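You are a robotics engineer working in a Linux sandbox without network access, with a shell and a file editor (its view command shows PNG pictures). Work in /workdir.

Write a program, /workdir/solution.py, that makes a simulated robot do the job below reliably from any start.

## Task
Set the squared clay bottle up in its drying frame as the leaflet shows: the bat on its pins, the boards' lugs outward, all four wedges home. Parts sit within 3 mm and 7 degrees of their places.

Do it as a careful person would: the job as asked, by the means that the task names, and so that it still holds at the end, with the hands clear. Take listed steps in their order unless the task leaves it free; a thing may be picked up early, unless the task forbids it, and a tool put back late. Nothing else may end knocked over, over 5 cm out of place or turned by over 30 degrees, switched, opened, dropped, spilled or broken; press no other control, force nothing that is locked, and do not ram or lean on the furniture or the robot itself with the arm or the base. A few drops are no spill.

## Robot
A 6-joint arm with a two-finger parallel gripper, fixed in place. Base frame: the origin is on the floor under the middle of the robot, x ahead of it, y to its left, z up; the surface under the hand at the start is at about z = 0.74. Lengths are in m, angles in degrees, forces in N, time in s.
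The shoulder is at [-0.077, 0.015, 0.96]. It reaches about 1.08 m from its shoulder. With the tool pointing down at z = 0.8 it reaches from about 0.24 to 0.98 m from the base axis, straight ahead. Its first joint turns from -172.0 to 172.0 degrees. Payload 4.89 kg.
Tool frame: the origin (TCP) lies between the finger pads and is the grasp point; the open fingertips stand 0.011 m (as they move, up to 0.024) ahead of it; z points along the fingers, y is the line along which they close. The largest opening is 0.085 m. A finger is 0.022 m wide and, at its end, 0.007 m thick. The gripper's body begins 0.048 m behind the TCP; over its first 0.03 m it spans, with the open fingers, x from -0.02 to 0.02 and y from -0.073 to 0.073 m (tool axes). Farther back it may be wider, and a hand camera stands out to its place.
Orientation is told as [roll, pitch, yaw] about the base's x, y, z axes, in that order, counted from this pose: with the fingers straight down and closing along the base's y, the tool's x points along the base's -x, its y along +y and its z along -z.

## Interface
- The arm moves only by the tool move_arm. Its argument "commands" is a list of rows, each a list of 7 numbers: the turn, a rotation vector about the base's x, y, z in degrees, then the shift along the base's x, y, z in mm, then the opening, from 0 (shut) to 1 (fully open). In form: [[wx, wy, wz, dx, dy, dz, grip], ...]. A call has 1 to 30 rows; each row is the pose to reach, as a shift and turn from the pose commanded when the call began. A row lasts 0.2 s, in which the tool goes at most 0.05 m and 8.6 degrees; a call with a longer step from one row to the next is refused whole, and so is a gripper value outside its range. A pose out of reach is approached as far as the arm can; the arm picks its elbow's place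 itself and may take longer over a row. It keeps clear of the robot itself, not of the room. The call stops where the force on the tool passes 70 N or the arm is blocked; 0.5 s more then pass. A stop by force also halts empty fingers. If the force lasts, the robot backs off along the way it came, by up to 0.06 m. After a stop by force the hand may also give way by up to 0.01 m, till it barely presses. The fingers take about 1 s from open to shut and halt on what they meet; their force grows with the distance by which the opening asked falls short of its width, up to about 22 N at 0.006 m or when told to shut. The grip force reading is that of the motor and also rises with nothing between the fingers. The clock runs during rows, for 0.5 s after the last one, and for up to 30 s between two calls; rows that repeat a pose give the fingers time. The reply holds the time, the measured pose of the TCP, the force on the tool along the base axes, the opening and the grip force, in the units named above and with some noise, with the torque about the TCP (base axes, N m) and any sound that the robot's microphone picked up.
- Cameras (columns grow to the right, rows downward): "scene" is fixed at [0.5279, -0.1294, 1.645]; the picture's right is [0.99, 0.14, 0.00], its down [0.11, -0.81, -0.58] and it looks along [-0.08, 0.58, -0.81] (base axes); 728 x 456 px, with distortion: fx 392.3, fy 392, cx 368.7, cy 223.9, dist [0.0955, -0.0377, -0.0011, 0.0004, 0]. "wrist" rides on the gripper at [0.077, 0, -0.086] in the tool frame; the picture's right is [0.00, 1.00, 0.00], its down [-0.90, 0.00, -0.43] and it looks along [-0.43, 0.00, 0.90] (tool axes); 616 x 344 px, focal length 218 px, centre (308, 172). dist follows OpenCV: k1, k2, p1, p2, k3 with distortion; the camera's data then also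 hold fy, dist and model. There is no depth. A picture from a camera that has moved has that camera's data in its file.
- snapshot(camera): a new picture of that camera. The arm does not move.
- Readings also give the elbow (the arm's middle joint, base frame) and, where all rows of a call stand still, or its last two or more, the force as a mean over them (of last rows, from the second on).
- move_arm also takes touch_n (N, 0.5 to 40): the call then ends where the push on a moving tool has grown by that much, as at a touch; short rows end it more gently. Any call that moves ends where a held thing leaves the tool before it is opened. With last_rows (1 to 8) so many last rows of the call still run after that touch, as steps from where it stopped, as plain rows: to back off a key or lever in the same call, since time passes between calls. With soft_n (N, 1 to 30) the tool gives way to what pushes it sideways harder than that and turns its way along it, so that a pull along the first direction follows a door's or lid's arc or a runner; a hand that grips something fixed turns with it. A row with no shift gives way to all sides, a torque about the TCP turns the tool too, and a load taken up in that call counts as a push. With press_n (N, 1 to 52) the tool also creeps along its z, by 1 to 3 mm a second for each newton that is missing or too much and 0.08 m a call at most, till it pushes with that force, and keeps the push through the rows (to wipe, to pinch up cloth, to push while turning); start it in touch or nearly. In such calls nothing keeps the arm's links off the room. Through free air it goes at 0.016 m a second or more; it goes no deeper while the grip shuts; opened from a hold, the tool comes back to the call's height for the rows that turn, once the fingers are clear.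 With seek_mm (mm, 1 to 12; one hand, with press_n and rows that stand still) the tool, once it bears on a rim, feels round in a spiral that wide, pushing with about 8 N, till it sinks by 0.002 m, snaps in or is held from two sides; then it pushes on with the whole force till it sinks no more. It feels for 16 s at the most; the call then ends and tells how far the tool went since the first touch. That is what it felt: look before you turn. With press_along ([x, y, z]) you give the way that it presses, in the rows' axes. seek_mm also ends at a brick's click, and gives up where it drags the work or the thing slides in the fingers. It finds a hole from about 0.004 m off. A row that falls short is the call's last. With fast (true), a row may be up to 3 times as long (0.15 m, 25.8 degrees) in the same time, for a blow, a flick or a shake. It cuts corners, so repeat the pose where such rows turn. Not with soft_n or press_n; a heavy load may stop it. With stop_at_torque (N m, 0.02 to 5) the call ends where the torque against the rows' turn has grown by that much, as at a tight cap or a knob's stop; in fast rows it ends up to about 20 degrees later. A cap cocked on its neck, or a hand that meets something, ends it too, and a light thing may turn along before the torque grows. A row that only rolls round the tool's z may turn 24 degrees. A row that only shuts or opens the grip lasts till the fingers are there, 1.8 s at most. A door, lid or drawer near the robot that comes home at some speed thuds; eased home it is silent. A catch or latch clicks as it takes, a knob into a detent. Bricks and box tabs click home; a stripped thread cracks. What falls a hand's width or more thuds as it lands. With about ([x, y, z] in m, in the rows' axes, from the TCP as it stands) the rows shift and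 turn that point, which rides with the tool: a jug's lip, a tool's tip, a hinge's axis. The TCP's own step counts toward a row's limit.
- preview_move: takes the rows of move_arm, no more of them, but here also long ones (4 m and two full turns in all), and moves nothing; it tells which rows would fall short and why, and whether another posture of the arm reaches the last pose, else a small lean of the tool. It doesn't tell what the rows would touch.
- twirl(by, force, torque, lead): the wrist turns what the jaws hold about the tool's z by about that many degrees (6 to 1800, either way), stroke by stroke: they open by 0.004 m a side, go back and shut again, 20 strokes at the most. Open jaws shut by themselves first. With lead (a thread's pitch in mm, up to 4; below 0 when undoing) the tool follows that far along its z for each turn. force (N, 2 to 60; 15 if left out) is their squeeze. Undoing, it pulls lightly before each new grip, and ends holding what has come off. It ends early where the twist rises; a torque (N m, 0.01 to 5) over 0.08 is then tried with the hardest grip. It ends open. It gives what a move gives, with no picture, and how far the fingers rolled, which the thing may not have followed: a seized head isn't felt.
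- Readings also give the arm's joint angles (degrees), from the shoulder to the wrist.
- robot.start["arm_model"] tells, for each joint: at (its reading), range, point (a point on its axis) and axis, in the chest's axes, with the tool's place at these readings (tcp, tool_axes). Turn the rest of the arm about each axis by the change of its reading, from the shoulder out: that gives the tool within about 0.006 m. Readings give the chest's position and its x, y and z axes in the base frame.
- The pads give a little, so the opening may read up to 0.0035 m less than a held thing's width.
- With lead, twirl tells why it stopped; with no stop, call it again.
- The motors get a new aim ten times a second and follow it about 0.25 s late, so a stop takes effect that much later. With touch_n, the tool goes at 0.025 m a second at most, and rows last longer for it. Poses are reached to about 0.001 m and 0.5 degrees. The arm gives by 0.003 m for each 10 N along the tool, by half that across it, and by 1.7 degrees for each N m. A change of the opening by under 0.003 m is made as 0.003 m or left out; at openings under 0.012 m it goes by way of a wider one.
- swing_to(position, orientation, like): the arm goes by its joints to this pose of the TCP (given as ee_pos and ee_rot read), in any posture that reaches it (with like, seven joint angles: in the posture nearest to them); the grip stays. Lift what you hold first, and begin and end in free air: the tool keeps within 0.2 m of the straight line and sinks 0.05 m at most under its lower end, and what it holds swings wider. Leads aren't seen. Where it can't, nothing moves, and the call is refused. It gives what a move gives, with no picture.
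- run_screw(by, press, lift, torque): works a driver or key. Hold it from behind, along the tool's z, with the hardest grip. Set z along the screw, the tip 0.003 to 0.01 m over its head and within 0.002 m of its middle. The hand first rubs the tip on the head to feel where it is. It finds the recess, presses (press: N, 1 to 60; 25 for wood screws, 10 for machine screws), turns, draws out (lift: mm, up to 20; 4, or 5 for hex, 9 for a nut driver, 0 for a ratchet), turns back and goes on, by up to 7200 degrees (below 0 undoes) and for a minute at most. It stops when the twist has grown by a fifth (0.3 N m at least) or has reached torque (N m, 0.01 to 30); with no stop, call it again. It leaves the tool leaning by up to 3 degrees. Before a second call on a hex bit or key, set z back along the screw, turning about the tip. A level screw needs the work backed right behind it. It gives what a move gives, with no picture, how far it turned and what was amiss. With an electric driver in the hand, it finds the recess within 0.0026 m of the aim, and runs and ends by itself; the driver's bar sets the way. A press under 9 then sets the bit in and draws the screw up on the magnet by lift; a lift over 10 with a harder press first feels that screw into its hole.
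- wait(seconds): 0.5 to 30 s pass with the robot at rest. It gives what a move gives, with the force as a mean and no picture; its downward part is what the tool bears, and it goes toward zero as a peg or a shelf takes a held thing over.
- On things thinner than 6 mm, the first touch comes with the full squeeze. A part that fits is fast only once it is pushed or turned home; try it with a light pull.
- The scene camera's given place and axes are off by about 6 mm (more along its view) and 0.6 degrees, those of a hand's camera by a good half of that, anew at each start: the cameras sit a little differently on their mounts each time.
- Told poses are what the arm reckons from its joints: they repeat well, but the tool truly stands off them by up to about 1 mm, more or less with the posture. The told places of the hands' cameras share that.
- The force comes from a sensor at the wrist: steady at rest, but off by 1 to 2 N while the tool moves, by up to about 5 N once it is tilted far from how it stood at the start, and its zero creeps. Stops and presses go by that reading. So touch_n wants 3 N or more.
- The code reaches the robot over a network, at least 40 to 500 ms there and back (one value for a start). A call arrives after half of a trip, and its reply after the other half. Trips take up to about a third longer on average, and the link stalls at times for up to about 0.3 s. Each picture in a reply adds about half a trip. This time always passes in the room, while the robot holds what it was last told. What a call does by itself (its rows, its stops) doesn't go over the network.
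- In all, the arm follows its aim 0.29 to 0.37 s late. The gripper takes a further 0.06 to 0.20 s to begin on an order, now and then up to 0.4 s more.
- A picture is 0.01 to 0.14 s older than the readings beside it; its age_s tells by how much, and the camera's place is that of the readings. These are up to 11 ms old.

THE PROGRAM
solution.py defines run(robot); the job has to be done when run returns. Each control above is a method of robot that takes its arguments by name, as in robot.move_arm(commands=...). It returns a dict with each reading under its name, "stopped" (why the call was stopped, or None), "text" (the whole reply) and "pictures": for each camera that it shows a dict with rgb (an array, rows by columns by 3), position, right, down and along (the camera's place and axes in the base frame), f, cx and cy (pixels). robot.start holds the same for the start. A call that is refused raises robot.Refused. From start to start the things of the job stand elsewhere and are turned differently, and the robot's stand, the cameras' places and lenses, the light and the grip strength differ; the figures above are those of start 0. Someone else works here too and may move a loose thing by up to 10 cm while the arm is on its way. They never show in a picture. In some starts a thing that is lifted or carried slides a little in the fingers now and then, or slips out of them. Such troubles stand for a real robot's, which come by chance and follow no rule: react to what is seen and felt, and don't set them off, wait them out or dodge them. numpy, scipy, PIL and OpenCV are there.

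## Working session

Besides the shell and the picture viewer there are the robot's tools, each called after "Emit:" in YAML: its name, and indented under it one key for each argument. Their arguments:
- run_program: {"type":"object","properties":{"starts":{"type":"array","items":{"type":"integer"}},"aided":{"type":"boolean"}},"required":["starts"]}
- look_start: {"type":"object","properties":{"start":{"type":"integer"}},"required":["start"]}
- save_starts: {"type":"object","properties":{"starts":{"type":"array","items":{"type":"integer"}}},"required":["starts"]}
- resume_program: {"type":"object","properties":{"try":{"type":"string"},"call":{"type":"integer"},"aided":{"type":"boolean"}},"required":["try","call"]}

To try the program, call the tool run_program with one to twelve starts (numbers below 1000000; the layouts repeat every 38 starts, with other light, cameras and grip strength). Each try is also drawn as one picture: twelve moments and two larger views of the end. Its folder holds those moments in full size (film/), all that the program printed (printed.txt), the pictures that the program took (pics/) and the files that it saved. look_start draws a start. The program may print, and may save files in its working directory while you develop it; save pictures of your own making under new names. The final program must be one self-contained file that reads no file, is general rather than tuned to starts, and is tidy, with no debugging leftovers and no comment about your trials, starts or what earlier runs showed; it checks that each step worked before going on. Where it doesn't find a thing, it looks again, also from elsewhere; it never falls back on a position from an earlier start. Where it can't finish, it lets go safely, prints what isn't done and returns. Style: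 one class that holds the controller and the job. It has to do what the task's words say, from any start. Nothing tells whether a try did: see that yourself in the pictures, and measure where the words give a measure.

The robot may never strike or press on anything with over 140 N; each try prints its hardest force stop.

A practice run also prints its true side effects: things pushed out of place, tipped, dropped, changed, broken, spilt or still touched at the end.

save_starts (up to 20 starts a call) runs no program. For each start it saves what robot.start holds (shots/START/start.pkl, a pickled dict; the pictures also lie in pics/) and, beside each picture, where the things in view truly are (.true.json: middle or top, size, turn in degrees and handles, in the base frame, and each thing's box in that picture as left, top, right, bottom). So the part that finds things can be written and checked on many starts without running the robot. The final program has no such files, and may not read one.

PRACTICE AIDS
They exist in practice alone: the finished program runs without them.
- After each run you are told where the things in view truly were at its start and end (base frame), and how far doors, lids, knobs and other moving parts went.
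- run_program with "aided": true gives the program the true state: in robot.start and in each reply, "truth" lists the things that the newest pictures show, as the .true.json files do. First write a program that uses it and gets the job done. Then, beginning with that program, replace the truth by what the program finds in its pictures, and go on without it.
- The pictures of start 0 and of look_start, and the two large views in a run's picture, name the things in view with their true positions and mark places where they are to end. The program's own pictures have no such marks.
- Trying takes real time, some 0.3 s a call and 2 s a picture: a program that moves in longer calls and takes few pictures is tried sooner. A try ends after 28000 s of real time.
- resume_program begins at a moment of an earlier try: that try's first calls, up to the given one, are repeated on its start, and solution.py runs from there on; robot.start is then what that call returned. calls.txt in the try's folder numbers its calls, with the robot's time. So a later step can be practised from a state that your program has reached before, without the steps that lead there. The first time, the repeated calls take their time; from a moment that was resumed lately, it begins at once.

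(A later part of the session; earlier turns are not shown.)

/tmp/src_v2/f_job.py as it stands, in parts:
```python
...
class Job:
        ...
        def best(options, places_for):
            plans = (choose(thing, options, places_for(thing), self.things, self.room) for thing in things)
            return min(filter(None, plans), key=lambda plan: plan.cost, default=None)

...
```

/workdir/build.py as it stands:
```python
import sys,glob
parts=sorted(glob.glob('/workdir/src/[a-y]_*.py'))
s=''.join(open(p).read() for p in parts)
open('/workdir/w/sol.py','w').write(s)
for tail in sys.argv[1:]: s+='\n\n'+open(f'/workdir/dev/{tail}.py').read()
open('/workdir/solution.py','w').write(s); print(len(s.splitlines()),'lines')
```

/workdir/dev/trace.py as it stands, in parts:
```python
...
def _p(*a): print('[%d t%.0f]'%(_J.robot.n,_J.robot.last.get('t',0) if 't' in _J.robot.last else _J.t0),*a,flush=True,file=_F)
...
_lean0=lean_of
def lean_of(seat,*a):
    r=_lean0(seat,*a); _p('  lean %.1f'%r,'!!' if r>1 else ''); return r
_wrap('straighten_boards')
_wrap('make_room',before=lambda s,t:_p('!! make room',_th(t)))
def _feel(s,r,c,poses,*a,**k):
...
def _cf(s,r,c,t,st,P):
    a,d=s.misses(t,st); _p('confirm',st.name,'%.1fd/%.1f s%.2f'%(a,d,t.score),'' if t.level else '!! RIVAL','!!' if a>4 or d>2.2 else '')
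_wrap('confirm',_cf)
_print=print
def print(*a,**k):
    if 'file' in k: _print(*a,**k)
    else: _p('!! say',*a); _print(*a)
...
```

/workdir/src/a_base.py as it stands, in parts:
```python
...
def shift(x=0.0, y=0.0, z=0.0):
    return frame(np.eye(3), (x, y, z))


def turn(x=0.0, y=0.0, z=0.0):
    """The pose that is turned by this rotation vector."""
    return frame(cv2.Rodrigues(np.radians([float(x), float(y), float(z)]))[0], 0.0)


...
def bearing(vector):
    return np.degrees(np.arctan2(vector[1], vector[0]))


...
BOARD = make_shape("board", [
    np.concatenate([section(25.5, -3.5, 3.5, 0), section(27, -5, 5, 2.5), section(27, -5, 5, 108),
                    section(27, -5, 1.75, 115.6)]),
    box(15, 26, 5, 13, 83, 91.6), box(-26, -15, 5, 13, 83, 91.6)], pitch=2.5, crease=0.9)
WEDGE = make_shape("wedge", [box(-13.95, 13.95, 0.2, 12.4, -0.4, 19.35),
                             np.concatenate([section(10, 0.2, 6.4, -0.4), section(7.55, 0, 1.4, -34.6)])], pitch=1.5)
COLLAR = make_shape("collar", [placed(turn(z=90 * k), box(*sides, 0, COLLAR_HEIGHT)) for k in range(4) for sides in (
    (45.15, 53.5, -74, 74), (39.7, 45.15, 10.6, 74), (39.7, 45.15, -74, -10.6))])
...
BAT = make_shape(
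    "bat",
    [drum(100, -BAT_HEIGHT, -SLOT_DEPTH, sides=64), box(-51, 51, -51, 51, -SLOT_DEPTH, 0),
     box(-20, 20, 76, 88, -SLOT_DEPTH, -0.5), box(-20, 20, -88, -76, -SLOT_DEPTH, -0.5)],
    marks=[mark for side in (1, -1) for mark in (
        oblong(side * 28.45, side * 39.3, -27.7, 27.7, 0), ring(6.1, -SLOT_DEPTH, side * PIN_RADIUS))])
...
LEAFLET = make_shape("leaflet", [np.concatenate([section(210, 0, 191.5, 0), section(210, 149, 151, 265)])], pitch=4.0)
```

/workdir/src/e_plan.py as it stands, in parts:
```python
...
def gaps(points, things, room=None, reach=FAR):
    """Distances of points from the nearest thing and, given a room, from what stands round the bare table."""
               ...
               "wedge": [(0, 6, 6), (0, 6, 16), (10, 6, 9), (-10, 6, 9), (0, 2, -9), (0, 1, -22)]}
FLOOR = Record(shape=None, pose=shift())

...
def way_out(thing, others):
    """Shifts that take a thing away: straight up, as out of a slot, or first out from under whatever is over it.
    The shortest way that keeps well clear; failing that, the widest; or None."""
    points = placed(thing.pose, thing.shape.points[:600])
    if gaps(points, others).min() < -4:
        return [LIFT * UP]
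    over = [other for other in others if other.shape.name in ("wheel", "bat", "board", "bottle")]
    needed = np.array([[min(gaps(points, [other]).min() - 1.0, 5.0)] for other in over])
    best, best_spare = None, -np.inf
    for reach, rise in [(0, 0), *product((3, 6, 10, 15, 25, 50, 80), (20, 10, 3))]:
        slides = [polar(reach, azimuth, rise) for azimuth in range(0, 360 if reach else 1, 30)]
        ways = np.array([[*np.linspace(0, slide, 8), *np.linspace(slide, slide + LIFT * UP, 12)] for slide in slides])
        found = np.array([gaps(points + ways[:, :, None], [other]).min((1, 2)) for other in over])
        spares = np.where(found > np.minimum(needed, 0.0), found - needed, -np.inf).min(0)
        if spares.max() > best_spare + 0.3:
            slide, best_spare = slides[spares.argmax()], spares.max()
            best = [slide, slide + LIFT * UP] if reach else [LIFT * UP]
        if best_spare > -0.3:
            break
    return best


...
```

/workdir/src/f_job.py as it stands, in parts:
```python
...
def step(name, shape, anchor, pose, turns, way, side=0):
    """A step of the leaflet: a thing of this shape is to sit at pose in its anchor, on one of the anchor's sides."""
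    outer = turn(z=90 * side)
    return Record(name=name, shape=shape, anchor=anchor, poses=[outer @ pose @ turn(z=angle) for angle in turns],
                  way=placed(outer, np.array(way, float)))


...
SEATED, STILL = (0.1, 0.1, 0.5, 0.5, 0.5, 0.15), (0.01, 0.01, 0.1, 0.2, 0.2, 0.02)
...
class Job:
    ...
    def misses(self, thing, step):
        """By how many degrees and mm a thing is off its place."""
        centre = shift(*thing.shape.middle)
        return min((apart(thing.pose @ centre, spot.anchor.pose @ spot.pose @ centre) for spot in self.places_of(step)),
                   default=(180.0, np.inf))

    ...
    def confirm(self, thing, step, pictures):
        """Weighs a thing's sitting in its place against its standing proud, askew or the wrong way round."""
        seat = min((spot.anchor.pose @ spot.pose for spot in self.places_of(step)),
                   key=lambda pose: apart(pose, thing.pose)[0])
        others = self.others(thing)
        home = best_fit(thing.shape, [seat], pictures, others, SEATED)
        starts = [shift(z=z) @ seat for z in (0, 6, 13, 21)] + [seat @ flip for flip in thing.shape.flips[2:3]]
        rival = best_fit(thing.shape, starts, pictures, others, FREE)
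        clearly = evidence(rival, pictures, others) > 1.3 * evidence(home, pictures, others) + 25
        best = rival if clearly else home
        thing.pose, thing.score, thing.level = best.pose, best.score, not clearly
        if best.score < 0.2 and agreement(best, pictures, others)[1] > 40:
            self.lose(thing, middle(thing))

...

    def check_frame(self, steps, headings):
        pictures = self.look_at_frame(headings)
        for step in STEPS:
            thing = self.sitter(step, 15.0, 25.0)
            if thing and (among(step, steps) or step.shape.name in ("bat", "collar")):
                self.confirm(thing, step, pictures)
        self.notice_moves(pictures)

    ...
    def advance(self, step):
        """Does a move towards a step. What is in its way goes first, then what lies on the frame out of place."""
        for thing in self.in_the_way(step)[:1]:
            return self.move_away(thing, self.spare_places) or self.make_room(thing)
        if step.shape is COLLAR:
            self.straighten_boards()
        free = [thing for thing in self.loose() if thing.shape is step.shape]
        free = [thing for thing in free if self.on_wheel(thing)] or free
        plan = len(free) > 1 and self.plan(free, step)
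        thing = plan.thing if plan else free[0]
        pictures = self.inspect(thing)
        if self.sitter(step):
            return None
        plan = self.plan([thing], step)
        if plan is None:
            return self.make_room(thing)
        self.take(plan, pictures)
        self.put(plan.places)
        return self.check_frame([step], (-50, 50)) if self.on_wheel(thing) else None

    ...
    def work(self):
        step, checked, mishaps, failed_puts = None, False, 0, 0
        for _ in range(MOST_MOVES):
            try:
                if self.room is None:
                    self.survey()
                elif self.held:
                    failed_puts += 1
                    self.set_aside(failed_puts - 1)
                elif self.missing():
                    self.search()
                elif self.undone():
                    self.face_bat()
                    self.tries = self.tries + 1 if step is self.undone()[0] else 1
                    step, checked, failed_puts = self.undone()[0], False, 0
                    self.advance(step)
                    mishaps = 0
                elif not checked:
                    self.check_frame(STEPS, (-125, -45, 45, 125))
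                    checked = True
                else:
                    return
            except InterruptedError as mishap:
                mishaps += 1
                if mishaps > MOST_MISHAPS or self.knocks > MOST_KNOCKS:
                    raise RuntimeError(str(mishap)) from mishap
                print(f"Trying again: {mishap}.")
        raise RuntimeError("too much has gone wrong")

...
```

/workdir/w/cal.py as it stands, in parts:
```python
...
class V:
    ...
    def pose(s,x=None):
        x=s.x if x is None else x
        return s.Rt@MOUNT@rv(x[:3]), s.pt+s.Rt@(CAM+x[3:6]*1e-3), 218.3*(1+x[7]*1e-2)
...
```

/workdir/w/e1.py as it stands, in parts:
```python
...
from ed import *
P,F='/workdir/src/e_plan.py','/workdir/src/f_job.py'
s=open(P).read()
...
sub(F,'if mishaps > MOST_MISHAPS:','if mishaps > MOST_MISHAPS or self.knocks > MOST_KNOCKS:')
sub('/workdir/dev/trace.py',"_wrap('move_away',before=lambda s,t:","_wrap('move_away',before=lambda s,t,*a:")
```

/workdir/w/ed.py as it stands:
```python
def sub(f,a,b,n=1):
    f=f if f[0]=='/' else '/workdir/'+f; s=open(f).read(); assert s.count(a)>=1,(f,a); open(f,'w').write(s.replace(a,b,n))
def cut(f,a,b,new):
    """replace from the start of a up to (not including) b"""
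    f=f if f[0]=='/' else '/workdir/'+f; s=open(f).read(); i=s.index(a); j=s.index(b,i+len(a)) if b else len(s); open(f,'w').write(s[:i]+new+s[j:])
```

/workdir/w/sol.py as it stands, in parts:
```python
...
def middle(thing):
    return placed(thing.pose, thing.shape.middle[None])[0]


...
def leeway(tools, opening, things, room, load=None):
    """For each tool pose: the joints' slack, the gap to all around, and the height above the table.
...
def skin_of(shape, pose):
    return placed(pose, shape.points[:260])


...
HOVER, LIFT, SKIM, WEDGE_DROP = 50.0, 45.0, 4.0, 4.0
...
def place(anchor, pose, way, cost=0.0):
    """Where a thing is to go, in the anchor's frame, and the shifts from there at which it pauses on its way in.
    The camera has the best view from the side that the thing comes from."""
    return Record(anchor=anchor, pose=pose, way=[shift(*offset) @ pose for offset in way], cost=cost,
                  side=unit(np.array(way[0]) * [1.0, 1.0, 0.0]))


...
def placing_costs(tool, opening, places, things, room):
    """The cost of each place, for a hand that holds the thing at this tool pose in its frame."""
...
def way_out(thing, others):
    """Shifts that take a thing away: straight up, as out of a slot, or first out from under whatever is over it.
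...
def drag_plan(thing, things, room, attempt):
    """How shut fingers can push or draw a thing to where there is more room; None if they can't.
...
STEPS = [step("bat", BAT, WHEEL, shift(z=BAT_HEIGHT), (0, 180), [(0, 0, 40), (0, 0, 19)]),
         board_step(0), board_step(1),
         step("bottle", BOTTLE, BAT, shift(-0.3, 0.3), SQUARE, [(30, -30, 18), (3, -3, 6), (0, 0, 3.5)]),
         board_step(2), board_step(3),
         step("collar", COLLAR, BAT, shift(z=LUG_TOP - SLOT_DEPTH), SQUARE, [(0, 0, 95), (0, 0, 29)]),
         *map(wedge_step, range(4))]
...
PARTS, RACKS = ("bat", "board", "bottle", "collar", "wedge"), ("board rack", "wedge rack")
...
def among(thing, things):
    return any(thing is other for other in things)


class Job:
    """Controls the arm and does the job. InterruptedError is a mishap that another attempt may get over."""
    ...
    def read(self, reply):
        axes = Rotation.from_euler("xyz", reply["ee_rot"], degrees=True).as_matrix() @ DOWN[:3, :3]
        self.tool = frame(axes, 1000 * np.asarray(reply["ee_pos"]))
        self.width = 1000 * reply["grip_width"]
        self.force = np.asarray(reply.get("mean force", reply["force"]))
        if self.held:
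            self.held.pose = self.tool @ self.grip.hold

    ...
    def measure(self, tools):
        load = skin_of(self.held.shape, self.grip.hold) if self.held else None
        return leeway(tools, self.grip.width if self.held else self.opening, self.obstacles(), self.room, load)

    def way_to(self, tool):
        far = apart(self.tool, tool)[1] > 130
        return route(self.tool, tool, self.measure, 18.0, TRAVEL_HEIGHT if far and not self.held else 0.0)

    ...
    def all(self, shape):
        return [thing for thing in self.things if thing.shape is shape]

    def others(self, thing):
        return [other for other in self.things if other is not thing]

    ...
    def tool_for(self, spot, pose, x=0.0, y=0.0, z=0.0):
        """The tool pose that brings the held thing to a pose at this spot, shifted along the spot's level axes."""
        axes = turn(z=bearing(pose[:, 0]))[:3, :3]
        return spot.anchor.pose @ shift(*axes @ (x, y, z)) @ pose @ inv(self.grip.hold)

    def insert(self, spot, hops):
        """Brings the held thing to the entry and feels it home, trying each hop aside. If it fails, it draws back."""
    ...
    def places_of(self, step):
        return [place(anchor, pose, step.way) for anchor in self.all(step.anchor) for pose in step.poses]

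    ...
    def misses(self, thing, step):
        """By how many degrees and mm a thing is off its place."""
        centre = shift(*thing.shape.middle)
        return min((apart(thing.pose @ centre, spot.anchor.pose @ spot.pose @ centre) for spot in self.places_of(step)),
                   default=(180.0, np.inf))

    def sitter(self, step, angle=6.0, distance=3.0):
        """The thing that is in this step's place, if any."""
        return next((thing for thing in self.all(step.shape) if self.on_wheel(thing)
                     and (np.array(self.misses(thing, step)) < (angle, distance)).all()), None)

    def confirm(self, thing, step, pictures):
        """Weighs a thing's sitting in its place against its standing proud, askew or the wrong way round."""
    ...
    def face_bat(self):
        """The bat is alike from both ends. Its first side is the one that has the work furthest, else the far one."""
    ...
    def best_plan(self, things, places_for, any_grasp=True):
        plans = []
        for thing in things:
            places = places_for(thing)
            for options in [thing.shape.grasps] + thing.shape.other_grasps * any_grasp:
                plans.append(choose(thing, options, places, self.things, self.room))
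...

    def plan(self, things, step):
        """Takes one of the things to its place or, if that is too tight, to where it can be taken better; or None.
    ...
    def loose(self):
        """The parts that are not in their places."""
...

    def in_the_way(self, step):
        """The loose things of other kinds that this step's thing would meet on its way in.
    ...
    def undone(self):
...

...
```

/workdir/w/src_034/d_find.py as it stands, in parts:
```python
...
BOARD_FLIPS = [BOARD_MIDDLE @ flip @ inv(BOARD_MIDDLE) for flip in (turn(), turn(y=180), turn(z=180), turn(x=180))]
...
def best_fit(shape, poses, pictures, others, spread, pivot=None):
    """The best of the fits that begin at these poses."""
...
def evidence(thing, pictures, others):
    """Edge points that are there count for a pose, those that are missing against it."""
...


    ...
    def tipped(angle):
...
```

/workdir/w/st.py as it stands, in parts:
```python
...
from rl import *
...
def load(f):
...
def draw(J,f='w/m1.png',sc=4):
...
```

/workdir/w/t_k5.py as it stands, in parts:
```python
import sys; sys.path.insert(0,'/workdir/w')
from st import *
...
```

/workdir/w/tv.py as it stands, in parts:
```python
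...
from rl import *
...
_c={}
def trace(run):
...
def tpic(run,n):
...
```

```bash
cd /workdir && cat > w/e2.py <<'E'
import sys; sys.path.insert(0,'/workdir/w')
from ed import *
P='src/e_plan.py'
sub(P,'''    over = [other for other in others if other.shape.name in ("wheel", "bat", "board", "bottle")]
    needed = np.array([[min(gaps(points, [other]).min() - 1.0, 5.0)] for other in over])
''','''    over = [other for other in others if other.shape.name in OVERHANGS]
    needed = np.array([[min(gaps(points, [other]).min() - 1.0, 5.0)] for other in over])
    least = np.minimum(needed, [[OVERHANGS[other.shape.name]] for other in over])
''')
sub(P,'found > np.minimum(needed, 0.0), found - needed','found > least, found - needed')
sub(P,'FLOOR = Record(','''# What may be over a thing, with the least gap to it on the way out. Boards and the bottle give way a little.
OVERHANGS = {"wheel": 2.0, "bat": 2.0, "board": -1.5, "bottle": -1.5}
FLOOR = Record(''')
E
python w/e2.py && python build.py log trace && python w/t_k5.py | head -7; cat w/t_dry.py
```

```text
2164 lines
[array([  7.5 , -12.99,  10.  ]), array([  7.5 , -12.99,  55.  ])] 0.8198075294494629
[('wheel', 6.2), ('bat', 7.1)]
plan 12.792007709281792
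[array([0., 3., 3.]), array([ 0.,  3., 48.])] 3.3654677867889404
-1.9816141796050317
plan (np.float64(5.139129516594813), 'bat')
plan (np.float64(10.285224810502351), 'collar')
"""kinematic dry run of the planner on logged layouts, with and without the leaflet"""
import sys,re; sys.path.insert(0,'/workdir/w')
from tv import *
import tv
def dry(K,room):
    J=Job.__new__(Job); J.held=None; J.tries=1; J.room=room; J.things=[Record(shape=k.shape,pose=k.pose.copy(),score=.6,level=True,lead=50) for k in K]; out=[]
    for _ in range(24):
        if not J.undone(): break
        st=J.undone()[0]; free=[t for t in J.loose() if t.shape is st.shape]
        p=J.plan(free,st)
        if p is None: out.append('NONE:'+st.name); break
        c=placing_costs(p.grasp.tool,p.grasp.opening,p.places,J.others(p.thing),room); spot=p.places[int(np.argmin(c))]
        p.thing.pose=spot.anchor.pose@spot.pose
        if st.shape is BAT and p.thing.pose[:2,1]@p.thing.pose[:2,3]<0: p.thing.pose=p.thing.pose@turn(z=180)
        out.append('%s%.0f'%('T' if spot.anchor is FLOOR else 'r' if spot.anchor.shape.name in RACKS else '',p.cost))
    return ' '.join(out)
for d in sys.argv[1:]:
    d=os.path.abspath(d); tv._c.clear(); _,L,T=trace(d); txt=open(d+'/trace.txt').read().split('\n')
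    n1=int(re.match(r'\[(\d+)',txt[0])[1]); ns=[n for n in T if 3<n<=n1]; P=[tpic(d,n)[0] for n in ns]; K=tpic(d,ns[-1])[1]
    C=find_leaflet(P,K); w=middle([k for k in K if k.shape is WHEEL][0]); room=map_room(P,K+C,w)
    pickle.dump(dict(leaf=None,room=room,tool=P[-1].tool,things=[(k.shape.name,k.pose,.6,True) for k in K+C]),open('/workdir/w/lay_%s.pkl'%d.split('start')[1],'wb'))
    a,b=dry(K,map_room(P,K,w)),dry(K+C,room)
    print(os.path.basename(d),b,'' if a==b else '   WAS '+a,flush=True)
```

```bash
cd /workdir && ls runs | grep -E "^0(2[6-9]|3)" | while read r; do [ -f runs/$r/trace.pkl ] && echo -n "$r "; done; echo; sed -n 1,428p src/d_find.py | grep -n "def \|^[A-Z_, ]* =" 
```

```text
026_start26 026_start28 026_start32 026_start35 026_start36 026_start37 027_start138 027_start239 027_start340 027_start441 027_start542 027_start643 028_start1000 028_start1003 028_start1006 028_start239 028_start441 028_start643 029_start2001 029_start2002 029_start2003 029_start2004 029_start2005 029_start2006 030_start2007 030_start2008 030_start2009 030_start2010 030_start2011 030_start2012 031_start2007 031_start2009 031_start2011 031_start2012 031_start2013 031_start2014 033_start3002 034_start2015 034_start2016 034_start2017 034_start2018 034_start2019 034_start2020 
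5:def tones(picture):
11:def tint(thing, pictures):
26:def edge_directions(pictures, grid):
40:def guesses(shape, rest, levels, period, fields, count):
66:def edge_fields(pictures, centre, reach, step=3.0):
71:    def at(z):
77:LEVEL, BEDDED = (0.2, 0.2, 10, 10, 10, 3), (0.02, 0.02, 10, 10, 10, 0.15)
78:FREE, STANDING = (15, 15, 15, 10, 10, 10), (4, 2, 10, 10, 10, 6)
79:DOUBTFUL = 0.45
80:BOARD_MIDDLE = shift(z=BOARD_HEIGHT / 2)
81:BOARD_FLAT = turn(x=-90) @ inv(BOARD_MIDDLE)
82:BOARD_FLIPS = [BOARD_MIDDLE @ flip @ inv(BOARD_MIDDLE) for flip in (turn(), turn(y=180), turn(z=180), turn(x=180))]
85:def rest(pose, levels, period, least, tints, spread=LEVEL, variants=(turn(),), usual=True):
93:WOOD, PALE = [(-0.7, -0.15, -0.25), (0.9, 0.12, 0.35)], [(0.15, -0.22, -0.2), (1.0, 0.06, 0.4)]
94:GREY, BROWN = [(-1.2, -0.4, 0.08), (0.5, -0.02, 0.9)], [(-1.3, 0.08, -0.9), (-0.05, 0.42, 0.0)]
95:RED = [(-1.4, 0.35, -2.0), (0.3, 1.4, -0.3)]
96:BOARD_LEANS = [BOARD_MIDDLE @ shift(y=-rise) @ turn(x=pitch) @ inv(BOARD_MIDDLE)
98:BOARD_STANDS = [shift(x=x) @ flip for x in (0, 11, -11) for flip in BOARD_FLIPS[::2]]
99:BOARD_EDGES = [shift(-27, y) @ turn(y=angle) for angle in (0, 90) for y in (5, -5)]
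100:ANY_POSE = rest(None, [], 360, 0.42, [WOOD[0], np.maximum(WOOD[1], PALE[1])], FREE, BOARD_FLIPS[::2])
101:WEDGE_FLIP = shift(y=6.3) @ turn(z=180) @ shift(y=-6.3)
102:WEDGE_LIES = [turn(x=90), shift(z=12.6) @ turn(x=-90), shift(z=14) @ turn(y=90), shift(z=14) @ turn(y=-90),
104:TILTS = [turn()] + [turn(*polar(14, azimuth, 0.0)) for azimuth in range(0, 360, 60)]
140:def nearest_pictures(pictures, points, count=7):
142:    def shows(picture):
147:def best_fit(shape, poses, pictures, others, spread, pivot=None):
156:def coincide(thing, other, share=0.2):
161:def tinted(thing, way, pictures, slack=0.0):
166:def way_of(thing):
168:    def unlike(way):
174:def plausible(thing, way, pictures):
179:def lowest(thing):
183:def bedded(thing, bed):
190:def evidence(thing, pictures, others):
196:def settle(thing, pictures, others, trust=0.0):
222:def orient_wheel(wheel, pictures, others):
223:    def pins_at(yaw):
230:def lean_of(seat, pictures, others):
232:    def tipped(angle):
237:def follow_stand(stand, pictures, others):
245:def candidates(shape, way, known, pictures, fields):
255:def stray_edges(picture, known):
266:def stray_lines(pictures, known):
268:    def meet(eye, rays, other_eye, other_rays):
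273:    def clearness(ends, picture):
288:def boards_along(lines, known, pictures):
307:def ambiguous(thing):
312:def shake(thing, pictures, others):
323:def find(shape, count, known, pictures, fields, unusual=False):
349:def rack_of(wedges, pictures, others):
359:def orient_rack(rack, pictures, others):
368:def off_slot(pose, rack):
373:def find_leaflet(pictures, known):
388:def map_room(pictures, things, centre, step=6.0):
420:    def signed(mask):
426:def look_up(room, layer, points):
```

```bash
cd /workdir && cat > w/t_conf.py <<'E'
import sys,re; sys.path.insert(0,'/workdir/w')
from tv import *
import tv
stat={}
for d in sys.argv[1:]:
    d=os.path.abspath(d); tv._c.clear(); _,L,T=trace(d); txt=open(d+'/trace.txt').read()
    ends=sorted({int(m) for m in re.findall(r'\[(\d+) t\d+\] confirm bat',txt)})
    for e in ends:
        ns=[n for n in sorted(T) if n<=e and T[n]['by'] in('notice_moves','confirm','lose')][-2:]
        if len(ns)<2 or e-ns[0]>6: continue
        P=[tpic(d,n)[0] for n in ns]; K=tpic(d,ns[-1])[1]
        J=Job.__new__(Job); J.held=None; J.things=[Record(shape=k.shape,pose=k.pose.copy(),score=.6,level=True,lead=50) for k in K]
        if not J.all(BAT): continue
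        J.face_bat(); S=[(s,J.sitter(s)) for s in STEPS]; S=[(s,t) for s,t in S if t]
        for s,t in S[1:-1]:
            if s.shape is COLLAR: continue
            keep=list(J.things); old=t.pose.copy(); J.confirm(t,s,P)
            bad='lost' if not among(t,J.things) else 'rival' if not t.level and not J.sitter(s) else 'off' if not J.sitter(s) else 'ok'
            stat.setdefault(s.name,[]).append((bad,t.score))
            if bad!='ok': print(os.path.basename(d),e,s.name,'after',S[-1][0].name,bad,'%.2f'%t.score,np.round(J.misses(t,s),1),flush=True)
            J.things=keep; t.pose=old; t.level=True
for k,v in stat.items(): print(k,len(v),'bad',sum(b!='ok' for b,s in v),'score min %.2f p5 %.2f'%(min(s for b,s in v),np.percentile([s for b,s in v],5)))
E
(OMP_NUM_THREADS=1 OPENBLAS_NUM_THREADS=1 timeout 560 python w/t_conf.py runs/026_* runs/028_start100* > w/conf_a.txt 2>&1 &) ; OMP_NUM_THREADS=1 OPENBLAS_NUM_THREADS=1 timeout 560 python w/t_conf.py runs/027_start{138,340,542} runs/029_* > w/conf_b.txt 2>&1; sleep 5; cat w/conf_a.txt w/conf_b.txt
```

```text
board 1 79 bad 0 score min 0.36 p5 0.46
board 2 71 bad 0 score min 0.41 p5 0.45
bottle 63 bad 0 score min 0.32 p5 0.34
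board 3 55 bad 0 score min 0.38 p5 0.41
board 4 47 bad 0 score min 0.44 p5 0.45
wedge 1 31 bad 0 score min 0.40 p5 0.45
wedge 2 24 bad 0 score min 0.45 p5 0.46
wedge 3 16 bad 0 score min 0.41 p5 0.49
```

```bash
cd /workdir && sleep 60; echo A; cat w/conf_a.txt; echo B; cat w/conf_b.txt; ps aux | grep t_conf | head -3
```

```text
A
board 1 90 bad 0 score min 0.42 p5 0.50
board 2 81 bad 0 score min 0.47 p5 0.52
bottle 72 bad 0 score min 0.36 p5 0.39
board 3 63 bad 0 score min 0.48 p5 0.51
board 4 54 bad 0 score min 0.50 p5 0.52
wedge 1 36 bad 0 score min 0.48 p5 0.50
wedge 2 27 bad 0 score min 0.49 p5 0.51
wedge 3 18 bad 0 score min 0.45 p5 0.46
B
board 1 79 bad 0 score min 0.36 p5 0.46
board 2 71 bad 0 score min 0.41 p5 0.45
bottle 63 bad 0 score min 0.32 p5 0.34
board 3 55 bad 0 score min 0.38 p5 0.41
board 4 47 bad 0 score min 0.44 p5 0.45
wedge 1 31 bad 0 score min 0.40 p5 0.45
wedge 2 24 bad 0 score min 0.45 p5 0.46
wedge 3 16 bad 0 score min 0.41 p5 0.49
agent    11533  0.0  0.0   4320  2648 ?        S    20:47   0:00 grep t_conf
```

```bash
cd /workdir && sed -n 140,243p src/d_find.py; cat dev/lean.py
```

```text
def nearest_pictures(pictures, points, count=7):
    """The nearest pictures that have this point, or these, in view."""
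    def shows(picture):
        return sample(picture.usable, project(picture, points)[0].reshape(1, -1, 2), cv2.INTER_NEAREST).all()
    return sorted(filter(shows, pictures), key=lambda picture: norm(picture.camera[:3, 3] - points))[:count]


def best_fit(shape, poses, pictures, others, spread, pivot=None):
    """The best of the fits that begin at these poses."""
    trials = [Record(shape=shape, pose=pose) for pose in poses]
    best = trials[0] if len(trials) == 1 else max(
        trials, key=lambda trial: fit(trial, pictures, others, spread, pivot, reaches=(6, 3.5, 2)))
    best.score = fit(best, pictures, others, spread, pivot)
    return best


def coincide(thing, other, share=0.2):
    """Whether two things take up the same room."""
    return (depth_in(other.shape, placed(inv(other.pose) @ thing.pose, thing.shape.inner)) < 1).mean() > share


def tinted(thing, way, pictures, slack=0.0):
    tone = tint(thing, pictures)
    return ((way.tints[0] - slack < tone) & (tone < way.tints[1] + slack)).all()


def way_of(thing):
    """The way of resting that is most like a thing's."""
    def unlike(way):
        return norm(np.abs(way.pose[2, :3]) - np.abs(thing.pose[2, :3]))
    way = min(thing.shape.rests, key=unlike)
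    return ANY_POSE if thing.shape is BOARD and unlike(way) > 0.3 else way


def plausible(thing, way, pictures):
    bottom = max(lowest(Record(shape=thing.shape, pose=thing.pose @ flip)) for flip in thing.shape.flips)
    return thing.score > way.least and bottom > TABLE - max(9.0, 20 * thing.score) and tinted(thing, way, pictures)


def lowest(thing):
    return placed(thing.pose, thing.shape.points)[:, 2].min()


def bedded(thing, bed):
    """The nearest pose to a thing's that differs from bed only by a level shift and a turn about the vertical."""
    spin = thing.pose[:3, :3] @ bed[:3, :3].T
    pose = turn(z=bearing((spin[0, 0] + spin[1, 1], spin[1, 0] - spin[0, 1]))) @ bed
    return shift(*(middle(thing) - placed(pose, thing.shape.middle[None])[0])[:2]) @ pose


def evidence(thing, pictures, others):
    """Edge points that are there count for a pose, those that are missing against it."""
    found = (snap_to_edges(seen, 1.5) for seen in outlines(thing, pictures, others))
    return sum((np.sqrt(merit) * np.exp(-0.5 * offset ** 2) - 0.28).sum() for offset, merit in found)


def settle(thing, pictures, others, trust=0.0):
    """Decides which way round a roughly fitted thing is, and whether it rests level or leans on something.
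    The present way round begins with a lead of trust."""
    others = [other for other in others if other is not thing]
    best = []
    for flip in thing.shape.flips:
        free = Record(shape=thing.shape, pose=thing.pose @ flip, level=False)
        fit(free, pictures, others, FREE, reaches=(2.5, 1.5))
        propped = gaps(placed(free.pose, free.shape.points), others).min() < 4
        sunk = max(0.0, TABLE - 3 - lowest(free))
        free.merit = evidence(free, pictures, others) * (0.85 if propped else 0.4) - 10 * sunk
        trials = [free]
        for bed in thing.shape.beds:
            trial = Record(shape=thing.shape, pose=bedded(free, bed), level=True)
            if apart(trial.pose, free.pose)[0] < 14 and norm(middle(trial) - middle(free)) < 9:
                fit(trial, pictures, others, BEDDED, reaches=(4, 2.5, 1.5, 1.5))
                trial.merit = evidence(trial, pictures, others)
                trials.append(trial)
        best.append(max(trials, key=lambda trial: trial.merit))
    best[0].merit += trust
    best.sort(key=lambda trial: -trial.merit)
    thing.pose, thing.level = best[0].pose, best[0].level
    thing.lead = best[0].merit - best[1].merit if best[1:] else np.inf
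    thing.score = agreement(thing, pictures, others)[0]


def orient_wheel(wheel, pictures, others):
    def pins_at(yaw):
        return Record(shape=PINS, pose=wheel.pose @ turn(z=yaw))
    pins = max(map(pins_at, range(0, 180, 2)), key=lambda trial: agreement(trial, pictures, others)[0])
    fit(pins, pictures, others, (0.01, 0.01, 3, 0.1, 0.1, 0.1), reaches=(2, 1.5, 1.5))
    wheel.pose = pins.pose


def lean_of(seat, pictures, others):
    """By how much the board in this seat leans outward."""
    def tipped(angle):
        return Record(shape=BOARD, pose=seat @ shift(z=8) @ turn(x=-angle) @ shift(z=-8))
    return max(np.arange(-1, 4.6, 0.5), key=lambda angle: evidence(tipped(angle), pictures, others))


def follow_stand(stand, pictures, others):
    """Turns or shifts the stand if these pictures clearly speak for that."""
    moves = [turn(z=yaw) for yaw in range(0, 90, 10)] + [shift(*polar(17, side, 0)) for side in range(0, 360, 45)]
    trial = best_fit(STAND, [stand.pose @ move for move in moves], pictures, others, (0.1, 0.1, 5, 3, 3, 0.2))
    if evidence(trial, pictures, others) > evidence(stand, pictures, others) + 30:
        stand.pose = trial.pose

_let0=Job.let_go; _LR=np.random.default_rng(5)
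def _let(self):
    h=self.held
    if h and h.shape is BOARD and self.on_wheel(h) and h.pose[2,2]>.99 and _LR.random()<.7:
        pv=h.pose@shift(z=8); self.send(line(self.tool,pv@turn(x=-4.0)@inv(pv)@self.tool,2,1)+[pv@turn(x=-4.0)@inv(pv)@self.tool]*2)
    return _let0(self)
Job.let_go=_let
```

```bash
cd /workdir && cat > w/e3.py <<'E'
import sys; sys.path.insert(0,'/workdir/w')
from ed import *
F='src/f_job.py'
cut('src/d_find.py','def lean_of(','def follow_stand','''def tipped(seat, angle):
    """A board's pose when it leans outward in its slot."""
    return seat @ shift(z=8) @ turn(x=-angle) @ shift(z=-8)


def lean_of(seat, pictures, others):
    return max(np.arange(-1, 4.6, 0.5),
               key=lambda angle: evidence(Record(shape=BOARD, pose=tipped(seat, angle)), pictures, others))


''')
sub(F,'''        """Weighs a thing's sitting in its place against its standing proud, askew or the wrong way round."""
''','''        """Weighs a thing's sitting in its place against its standing proud, askew or the wrong way round.
        A board that only leans in its slot counts as upright, since the collar will hold it so."""
''')
sub(F,'''        home = best_fit(thing.shape, [seat], pictures, others, SEATED)
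''','''        lean = lean_of(seat, pictures, others) if thing.shape is BOARD else 0.0
        home = best_fit(thing.shape, [tipped(seat, lean)], pictures, others, SEATED)
''')
sub(F,'''        thing.pose, thing.score, thing.level = best.pose, best.score, not clearly
''','''        thing.pose = rival.pose if clearly else tipped(home.pose, -lean)
        thing.score, thing.level = best.score, not clearly
''')
sub(F,'''    def check_frame(self, steps, headings):
''','''    def check_frame(self, headings=(-50, 50)):
''')
sub(F,'''            if thing and (among(step, steps) or step.shape.name in ("bat", "collar")):
''','''            if thing:
''')
sub(F,'self.check_frame([step], (-50, 50)) if','self.check_frame() if')
sub(F,'self.check_frame(STEPS, (-125, -45, 45, 125))','self.check_frame((-125, -45, 45, 125))')
sub('dev/trace.py',"""    r=_lean0(seat,*a); _p('  lean %.1f'%r,'!!' if r>1 else ''); return r""","""    r=_lean0(seat,*a)
    if r>1: _p('  lean %.1f !!'%r)
    return r""")
sub('dev/trace.py',"""    a,d=s.misses(t,st); _p(""","""    a,d=s.misses(t,st)
    if st.shape is BAT or not t.level or a>1.5 or d>1.5 or t.score<.3: _p(""")
E
python w/e3.py && python build.py log trace && cat > w/t_conf2.py <<'E'
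import sys,re; sys.path.insert(0,'/workdir/w')
from tv import *
import tv,sol
res={0:[],1:[]}
for d in sys.argv[1:]:
    d=os.path.abspath(d); tv._c.clear(); _,L,T=trace(d); txt=open(d+'/trace.txt').read()
    for e,nm in re.findall(r'\[(\d+) t\d+\] confirm (board \d)',txt)[:4]:
        e=int(e); ns=[n for n in sorted(T) if n<=e and T[n]['by'] in('notice_moves','confirm','lose')][-2:]
        if len(ns)<2 or e-ns[0]>6: continue
        P=[tpic(d,n)[0] for n in ns]; K=tpic(d,ns[-1])[1]
        J=Job.__new__(Job); J.held=None; J.things=[Record(shape=k.shape,pose=k.pose.copy(),score=.6,level=True,lead=50) for k in K]
        s=[s for s in STEPS if s.name==nm][0]; t=J.sitter(s)
        if not t: continue
        for uselean in (0,1):
          for what,M in (('flip',BOARD_FLIPS[2]),('proud',shift(z=-7))):
            s2=Record(**vars(s)); s2.poses=[p@M for p in s.poses]; old=t.pose; t.pose=old@M; keep=list(J.things)
            l0=sol.lean_of
            if not uselean: sol.lean_of=lambda *a:0.
            J.confirm(t,s2,P); sol.lean_of=l0
            res[uselean].append((what,not among(t,J.things) or J.sitter(s2) is None)); J.things=keep; t.pose=old
for k,v in res.items(): print('lean',k,{w:(sum(b for a,b in v if a==w),sum(a==w for a,b in v)) for w in ('flip','proud')})
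E
export OMP_NUM_THREADS=1 OPENBLAS_NUM_THREADS=1; (timeout 560 python w/t_conf2.py runs/026_* runs/029_* > w/conf_a.txt 2>&1 &) ; timeout 560 python w/t_conf.py runs/034_start20{16,17,18,19} > w/conf_b.txt 2>&1; sleep 45; echo A; cat w/conf_a.txt; echo B; cat w/conf_b.txt
```

```text
2173 lines
A
lean 0 {'flip': (43, 43), 'proud': (43, 43)}
lean 1 {'flip': (32, 43), 'proud': (42, 43)}
B
034_start2019 578 bottle after board 3 lost 0.18 [16.1 17.5]
034_start2019 620 bottle after board 3 lost 0.16 [18.7 16.3]
034_start2019 662 bottle after board 3 lost 0.14 [ 5.  22.3]
034_start2019 770 bottle after board 4 lost 0.17 [15.1 15.5]
034_start2019 822 bottle after collar lost 0.19 [ 7.8 16. ]
034_start2019 857 bottle after wedge 1 lost 0.17 [ 4.6 17.1]
034_start2019 893 bottle after wedge 2 lost 0.16 [ 2.5 12.5]
034_start2019 953 bottle after wedge 3 rival 0.20 [10.8 14.5]
034_start2019 1045 bottle after wedge 4 lost 0.18 [11.4 13.9]
board 1 44 bad 0 score min 0.36 p5 0.45
board 2 40 bad 0 score min 0.44 p5 0.47
bottle 28 bad 9 score min 0.14 p5 0.16
board 3 22 bad 0 score min 0.44 p5 0.45
board 4 18 bad 0 score min 0.53 p5 0.55
wedge 1 12 bad 0 score min 0.51 p5 0.51
wedge 2 9 bad 0 score min 0.50 p5 0.51
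wedge 3 6 bad 0 score min 0.42 p5 0.43
```

```bash
cd /workdir && cat > w/e4.py <<'E'
import sys; sys.path.insert(0,'/workdir/w')
from ed import *
F='src/f_job.py'
sub(F,''' or the wrong way round.
        A board that only leans in its slot counts as upright, since the collar will hold it so."""
''',''' or the wrong way round."""
''')
sub(F,'''        lean = lean_of(seat, pictures, others) if thing.shape is BOARD else 0.0
        home = best_fit(thing.shape, [tipped(seat, lean)], pictures, others, SEATED)
''','''        home = best_fit(thing.shape, [seat], pictures, others, SEATED)
''')
sub(F,'''        rival = best_fit(thing.shape, starts,''','''        if thing.shape is BOARD:
            starts.append(tipped(seat, lean_of(seat, pictures, others)))
        rival = best_fit(thing.shape, starts,''')
sub(F,'''        thing.pose = rival.pose if clearly else tipped(home.pose, -lean)
        thing.score, thing.level = best.score, not clearly
''','''        thing.pose, thing.score, thing.level = best.pose, best.score, not clearly
''')
sub(F,'''        """By how many degrees and mm a thing is off its place."""
        centre = shift(*thing.shape.middle)
''','''        """By how many degrees and mm a thing is off its place. A board may lean in its slot till the collar is on."""
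        centre = shift() if thing.shape is BOARD else shift(*thing.shape.middle)
''')
E
python w/e4.py && python build.py log trace; export OMP_NUM_THREADS=1 OPENBLAS_NUM_THREADS=1; (timeout 560 python w/t_conf2.py runs/026_* runs/029_* > w/conf_a.txt 2>&1 &) ; sed -i 's/for s,t in S\[1:-1\]:/for s,t in S[1:]:/' w/t_conf.py; timeout 560 python w/t_conf.py runs/034_start20{16,17,18,19,20} > w/conf_b.txt 2>&1; sleep 20; echo A; cat w/conf_a.txt; echo B; grep -v "2019.*bottle after" w/conf_b.txt
```

```text
2172 lines
A
lean 0 {'flip': (44, 44), 'proud': (44, 44)}
lean 1 {'flip': (44, 44), 'proud': (44, 44)}
B
034_start2019 662 board 1 after board 3 rival 0.47 [1.6 5.3]
board 1 57 bad 1 score min 0.35 p5 0.46
board 2 52 bad 0 score min 0.45 p5 0.47
bottle 46 bad 9 score min 0.14 p5 0.16
board 3 35 bad 0 score min 0.44 p5 0.45
board 4 27 bad 0 score min 0.46 p5 0.48
wedge 1 18 bad 0 score min 0.51 p5 0.51
wedge 2 14 bad 0 score min 0.50 p5 0.50
wedge 3 10 bad 0 score min 0.42 p5 0.44
wedge 4 6 bad 0 score min 0.47 p5 0.47
```

```bash
cd /workdir && cat > w/t_dry2.py <<'E'
import sys; sys.path.insert(0,'/workdir/w')
from st import *
for f in sys.argv[1:]:
    J=load(f); out=[]; last=None; t0=time.time()
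    for _ in range(26):
        if not J.undone(): break
        J.face_bat(); st=J.undone()[0]; J.tries=J.tries+1 if st is last else 1; last=st
        W=J.in_the_way(st)
        p=J.best_plan(W[:1],J.spare_places) if W else J.plan([t for t in J.loose() if t.shape is st.shape],st)
        if p is None: out.append('NONE:'+st.name); break
        t=p.thing; c=placing_costs(p.grasp.tool,p.grasp.opening,p.places,J.others(t),J.room); spot=p.places[int(np.argmin(c))]
        J.held=None; J.opening=p.grasp.opening; hover=t.pose@p.grasp.tool@shift(z=-HOVER); flag=''
        if J.way_to(hover) is None: flag+='!take'
        J.tool=shift(*p.out[-1])@t.pose@p.grasp.tool; J.held=t; J.grip=Record(hold=inv(p.grasp.tool),width=p.grasp.width)
        end=J.tool_for(spot,spot.way[0]); fd=J.measure([end]); w=min(fd.gap[0],fd.height[0])
        if J.way_to(end) is None: flag+='!put'
        if w<4: flag+='(w%.1f)'%w
        J.held=None; t.pose=spot.anchor.pose@spot.pose; J.tool=t.pose@p.grasp.tool@shift(z=-HOVER)
        out.append('%s%s%.0f%s%s'%('W'*bool(W),'T' if spot.anchor is FLOOR else 'r' if spot.anchor.shape.name in RACKS else '',p.cost,'o'*(len(p.out)-1),flag))
    print(f[6:-4],' '.join(out),'%.0fs'%(time.time()-t0),flush=True)
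E
export OMP_NUM_THREADS=1 OPENBLAS_NUM_THREADS=1; F=($(ls w/lay_*.pkl)); echo ${#F[@]}; (timeout 570 python w/t_dry2.py ${F[@]:0:19} > w/dry_a.txt 2>&1 &); timeout 570 python w/t_dry2.py ${F[@]:19} > w/dry_b.txt 2>&1; sleep 8; cat w/dry_a.txt w/dry_b.txt
```

```text
38
0 1 r5 2 r5 4 1 r5 4 r8o 4 2 5 7 5 5 13s
1 WT10 1 r5 2 r5 4 1 r5 4 r8 4 2 5 5 6 5 11s
10 1 3 r6 4 1 r6 4 T18 r9 4 2 6 6 6 6 10s
11 1 r6 1 T9 r9 4 1 T11 r9 4 NONE:board 4 12s
12 1 r5 3 r7 4 1 r8 4 T11 r9 4 2 7 5 6 6 11s
13 1 3 r5 4 1 r5 4 r5 4 2 5 5 8 6 4s
14 WT9 1 r5 2 r5 4 1 r10 4 T15 r9 4 2 5 5 5 6 12s
15 WT9 1 r5 3 r5 4 1 r8 4 r8o 4 2 7 5 6 8 34s
16 1 2 r6 4 1 r5 4 r8 4 2 5 5 6 5 8s
17 1 r5 1 r5 4 2 r5 4 r6 4 2 5 5 5 5 5s
18 1 3 r5 4 1 r5 4 r7 4 2 8 6 6 6 5s
19 1 1 r5 4 1 r8 4 r12o 4 2 6 6 6 6 10s
2 1 r5 1 r6 4 1 r6 4 r6 4 2 5 5 6 5 6s
20 1 r5 3 r5 4 1 r6 4 r6 4 2 5 8 5 5 7s
21 1 r5 2 r5 4 1 r5 4 r6 4 2 6 5 5 5 6s
22 1 2 4 1 r5 4 T10 r9 4 2 5 5 6 5 8s
23 1 4 r5 4 1 r5 4 r8 4 2 7 5 5 5 7s
24 1 r5 3 r6 4 1 T13o r9 4 NONE:board 4 15s
25 1 r6 1 r6 4 1 r5 4 T14o r9 4 2 5 5 5 5 35s
26 1 1 r5 4 1 r7 4 T11 r9 4 2 5 5 5 5 9s
27 1 3 r5 4 T11 1 r6 4 r5 4 2 5 5 5 7 5s
28 1 r6 3 r5 4 1 r5 4 r8o 4 2 5 7 5 6 30s
29 1 r5 2 r6 4 1 r6 4 T11 r9 4 2 5 5 6 5 11s
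3 1 2 r5 4 1 r5 4 T13o r9 4 2 6 5 5 5 16s
30 1 r10 3 T10 r9 4 1 r10 4 T10 r9 4 2 5 5 7 5 35s
31 1 r5 3 r5 4 1 r5 4 r6 4 2 5 7 5 5 6s
32 1 r5 1 r5 4 1 r7 4 r10 4 5o 5 6 5 6 8s
33 1 r5 3 r5 4 1 r6 4 r6 4 5o 5 5 7 NONE:wedge 4 6s
34 1 r5 3 r6 4 1 r5 4 r6 4 2 5 5 5 7 6s
35 1 r5 3 r5 4 1 r6 4 r8 4 5o 5 5 7 5 7s
36 1 r5 1 r6 4 1 r6 4 T11 r9 4 2 5 5 6 5 8s
37 WT9 1 1 r5 4 1 r7 4 r7 4 2 5 5 5 NONE:wedge 4 7s
4 1 2 r5 4 1 r5 4 r8o 4 2 5 5 6 5 17s
5 WT9 1 r5 3 r7 4 1 r8 4 T13o r9 4 2 5 7 5 5 34s
6 WT9 1 2 r5 4 1 r6 4 T13o r9 4 2 5 5 7 5 28s
7 1 r5 2 r6 4 1 r6 4 r6 4 2 5 5 6 5 8s
8 WT10 1 2 4 1 r5 4 r5 4 2 5 6 5 5 3s
9 1 r5 1 r5 4 1 r6 4 T13o r9 4 2 5 5 5 5 17s
```

```bash
cd /workdir && mkdir -p w/old && cat w/src_034/[a-y]_*.py > w/old/sol.py && sed -e "s#^import sys; sys.path.insert(0,'/workdir/w')#import sys; sys.path.insert(0,'/workdir/w/old'); import sol; sys.path.insert(0,'/workdir/w')#" -e 's/J.face_bat(); //' -e 's/J.spare_places/J.table_places/' -e 's/^        out.append(/        if st.shape is BAT and t.shape is BAT and t.pose[:2,1]@t.pose[:2,3]<0: t.pose=t.pose@turn(z=180)\n        out.append(/' w/t_dry2.py > w/t_dry2_old.py && OMP_NUM_THREADS=1 python w/t_dry2_old.py w/lay_{11,24,33,37,32,35,15,25,28,30}.pkl
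```

```text
11 1 r6 1 T9 r5 4 1 T11 r5 4 NONE:board 4 12s
24 1 r5 3 r6 4 1 T10 r5 4 NONE:board 4 10s
33 1 r5 3 r5 4 1 r6 4 r6 4 2 5 5 7 NONE:wedge 4 6s
37 WT3 1 1 r5 4 1 r7 4 r7 4 2 5 5 5 NONE:wedge 4 6s
32 1 r5 1 r5 4 1 r7 4 r10 4 2 5 6 5 6 8s
35 1 r5 3 r5 4 1 r6 4 r8 4 2 5 5 7 5 7s
15 WT3 1 r5 3 r5 4 1 r8 4 r8o 4 2 7 5 6 r7 4 14s
25 1 r6 1 r6 4 1 r5 4 T14o r5 4 2 5 5 5 5 12s
28 1 r6 3 r5 4 1 r5 4 r8o 4 2 5 7 5 6 13s
30 1 r10 3 T10 r5 4 1 r10 4 T10 r5 4 2 5 5 7 5 32s
```

```bash
cd /workdir && cat > w/t_k7.py <<'E'
import sys; sys.path.insert(0,'/workdir/w')
from st import *
for f in sys.argv[1:]:
    J=load(f); last=None
    while J.undone():
        J.face_bat(); st=J.undone()[0]; J.tries=J.tries+1 if st is last else 1; last=st; W=J.in_the_way(st)
        p=J.best_plan(W[:1],J.spare_places) if W else J.plan([t for t in J.loose() if t.shape is st.shape],st)
        if p is None: break
        t=p.thing; c=placing_costs(p.grasp.tool,p.grasp.opening,p.places,J.others(t),J.room); spot=p.places[int(np.argmin(c))]; t.pose=spot.anchor.pose@spot.pose
    w=[t for t in J.loose() if t.shape is st.shape][0]; O=J.others(w)
    print(f,st.name,middle(w).round(),'tilt',np.degrees(np.arccos(w.pose[2,2])).round(),'y',round(bearing(w.pose[:,1])),'out',way_out(w,O))
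    print(' near',[(o.shape.name,round(float(gaps(skin_of(w.shape,w.pose),[o],reach=90.).min()))) for o in O if gaps(skin_of(w.shape,w.pose),[o],reach=90.).min()<90])
    if w.shape is WEDGE:
      for g in WEDGE.grasps:
        tool=w.pose@g.tool; T=[[tool@shift(z=-b) for b in (0,10,25,HOVER)]+[shift(z=LIFT)@tool]]
        fd=leeway(T,g.opening,O,J.room); f2=leeway(T,g.opening,O,None); f3=leeway(T,g.opening,[o for o in O if o.shape is not LEAFLET],J.room)
        print(' ',round(g.cost,1),fd.gap.round(1),'noroom',f2.gap.min().round(1),'noleaf',f3.gap.min().round(1),'slack',fd.slack.min().round(1),placing_costs(g.tool,g.opening,J.places_of(st),O,J.room))
    d=drag_plan(w,J.things,J.room,1); print(' drag',d and (d.way.round(),d.press))
    draw(J,'w/m_%s.png'%f[6:-4],3)
E
OMP_NUM_THREADS=1 python w/t_k7.py w/lay_{33,37,11,24}.pkl
```

```text
Traceback (most recent call last):
  File "/workdir/w/t_k7.py", line 10, in <module>
    w=[t for t in J.loose() if t.shape is st.shape][0]; O=J.others(w)
      ~~~~~~~~~~~~~~~~~~~~~~~~~~~~~~~~~~~~~~~~~~~~~^^^
IndexError: list index out of range
```

```bash
cd /workdir && python - <<'E'
import pickle,collections,sys
sys.path.insert(0,'w')
for n in (33,37,11,24):
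    print(n,dict(collections.Counter(t[0] for t in pickle.load(open(f'w/lay_{n}.pkl','rb'))['things'])))
E
OMP_NUM_THREADS=1 python w/t_k7.py w/lay_{11,24}.pkl
```

```text
33 {'wheel': 1, 'bat': 1, 'bottle': 1, 'collar': 1, 'board rack': 1, 'board': 4, 'wedge': 3, 'stand': 1, 'wedge rack': 1, 'leaflet': 1}
37 {'wheel': 1, 'bat': 1, 'bottle': 1, 'collar': 1, 'board rack': 1, 'board': 4, 'wedge': 3, 'stand': 1, 'wedge rack': 1, 'leaflet': 1}
11 {'wheel': 1, 'bat': 1, 'bottle': 1, 'collar': 1, 'board rack': 1, 'board': 4, 'wedge': 4, 'stand': 1, 'wedge rack': 1, 'leaflet': 1}
24 {'wheel': 1, 'bat': 1, 'bottle': 1, 'collar': 1, 'board rack': 1, 'board': 4, 'wedge': 4, 'stand': 1, 'wedge rack': 1, 'leaflet': 1}
w/lay_11.pkl board 4 [997. 298. 749.] tilt 90.0 y -169 out [array([ 0.,  0., 45.])]
 near [('collar', 51), ('board rack', 7)]
 drag (array([  30., -167.,    0.]), True)
w/lay_24.pkl board 4 [983. 444. 746.] tilt 84.0 y -68 out [array([ 0.,  0., 45.])]
 near [('collar', 62), ('board rack', 42)]
 drag (array([  30., -167.,    0.]), True)
```

```bash
cd /workdir && python build.py log lean drop trace
```

```text
2204 lines
```

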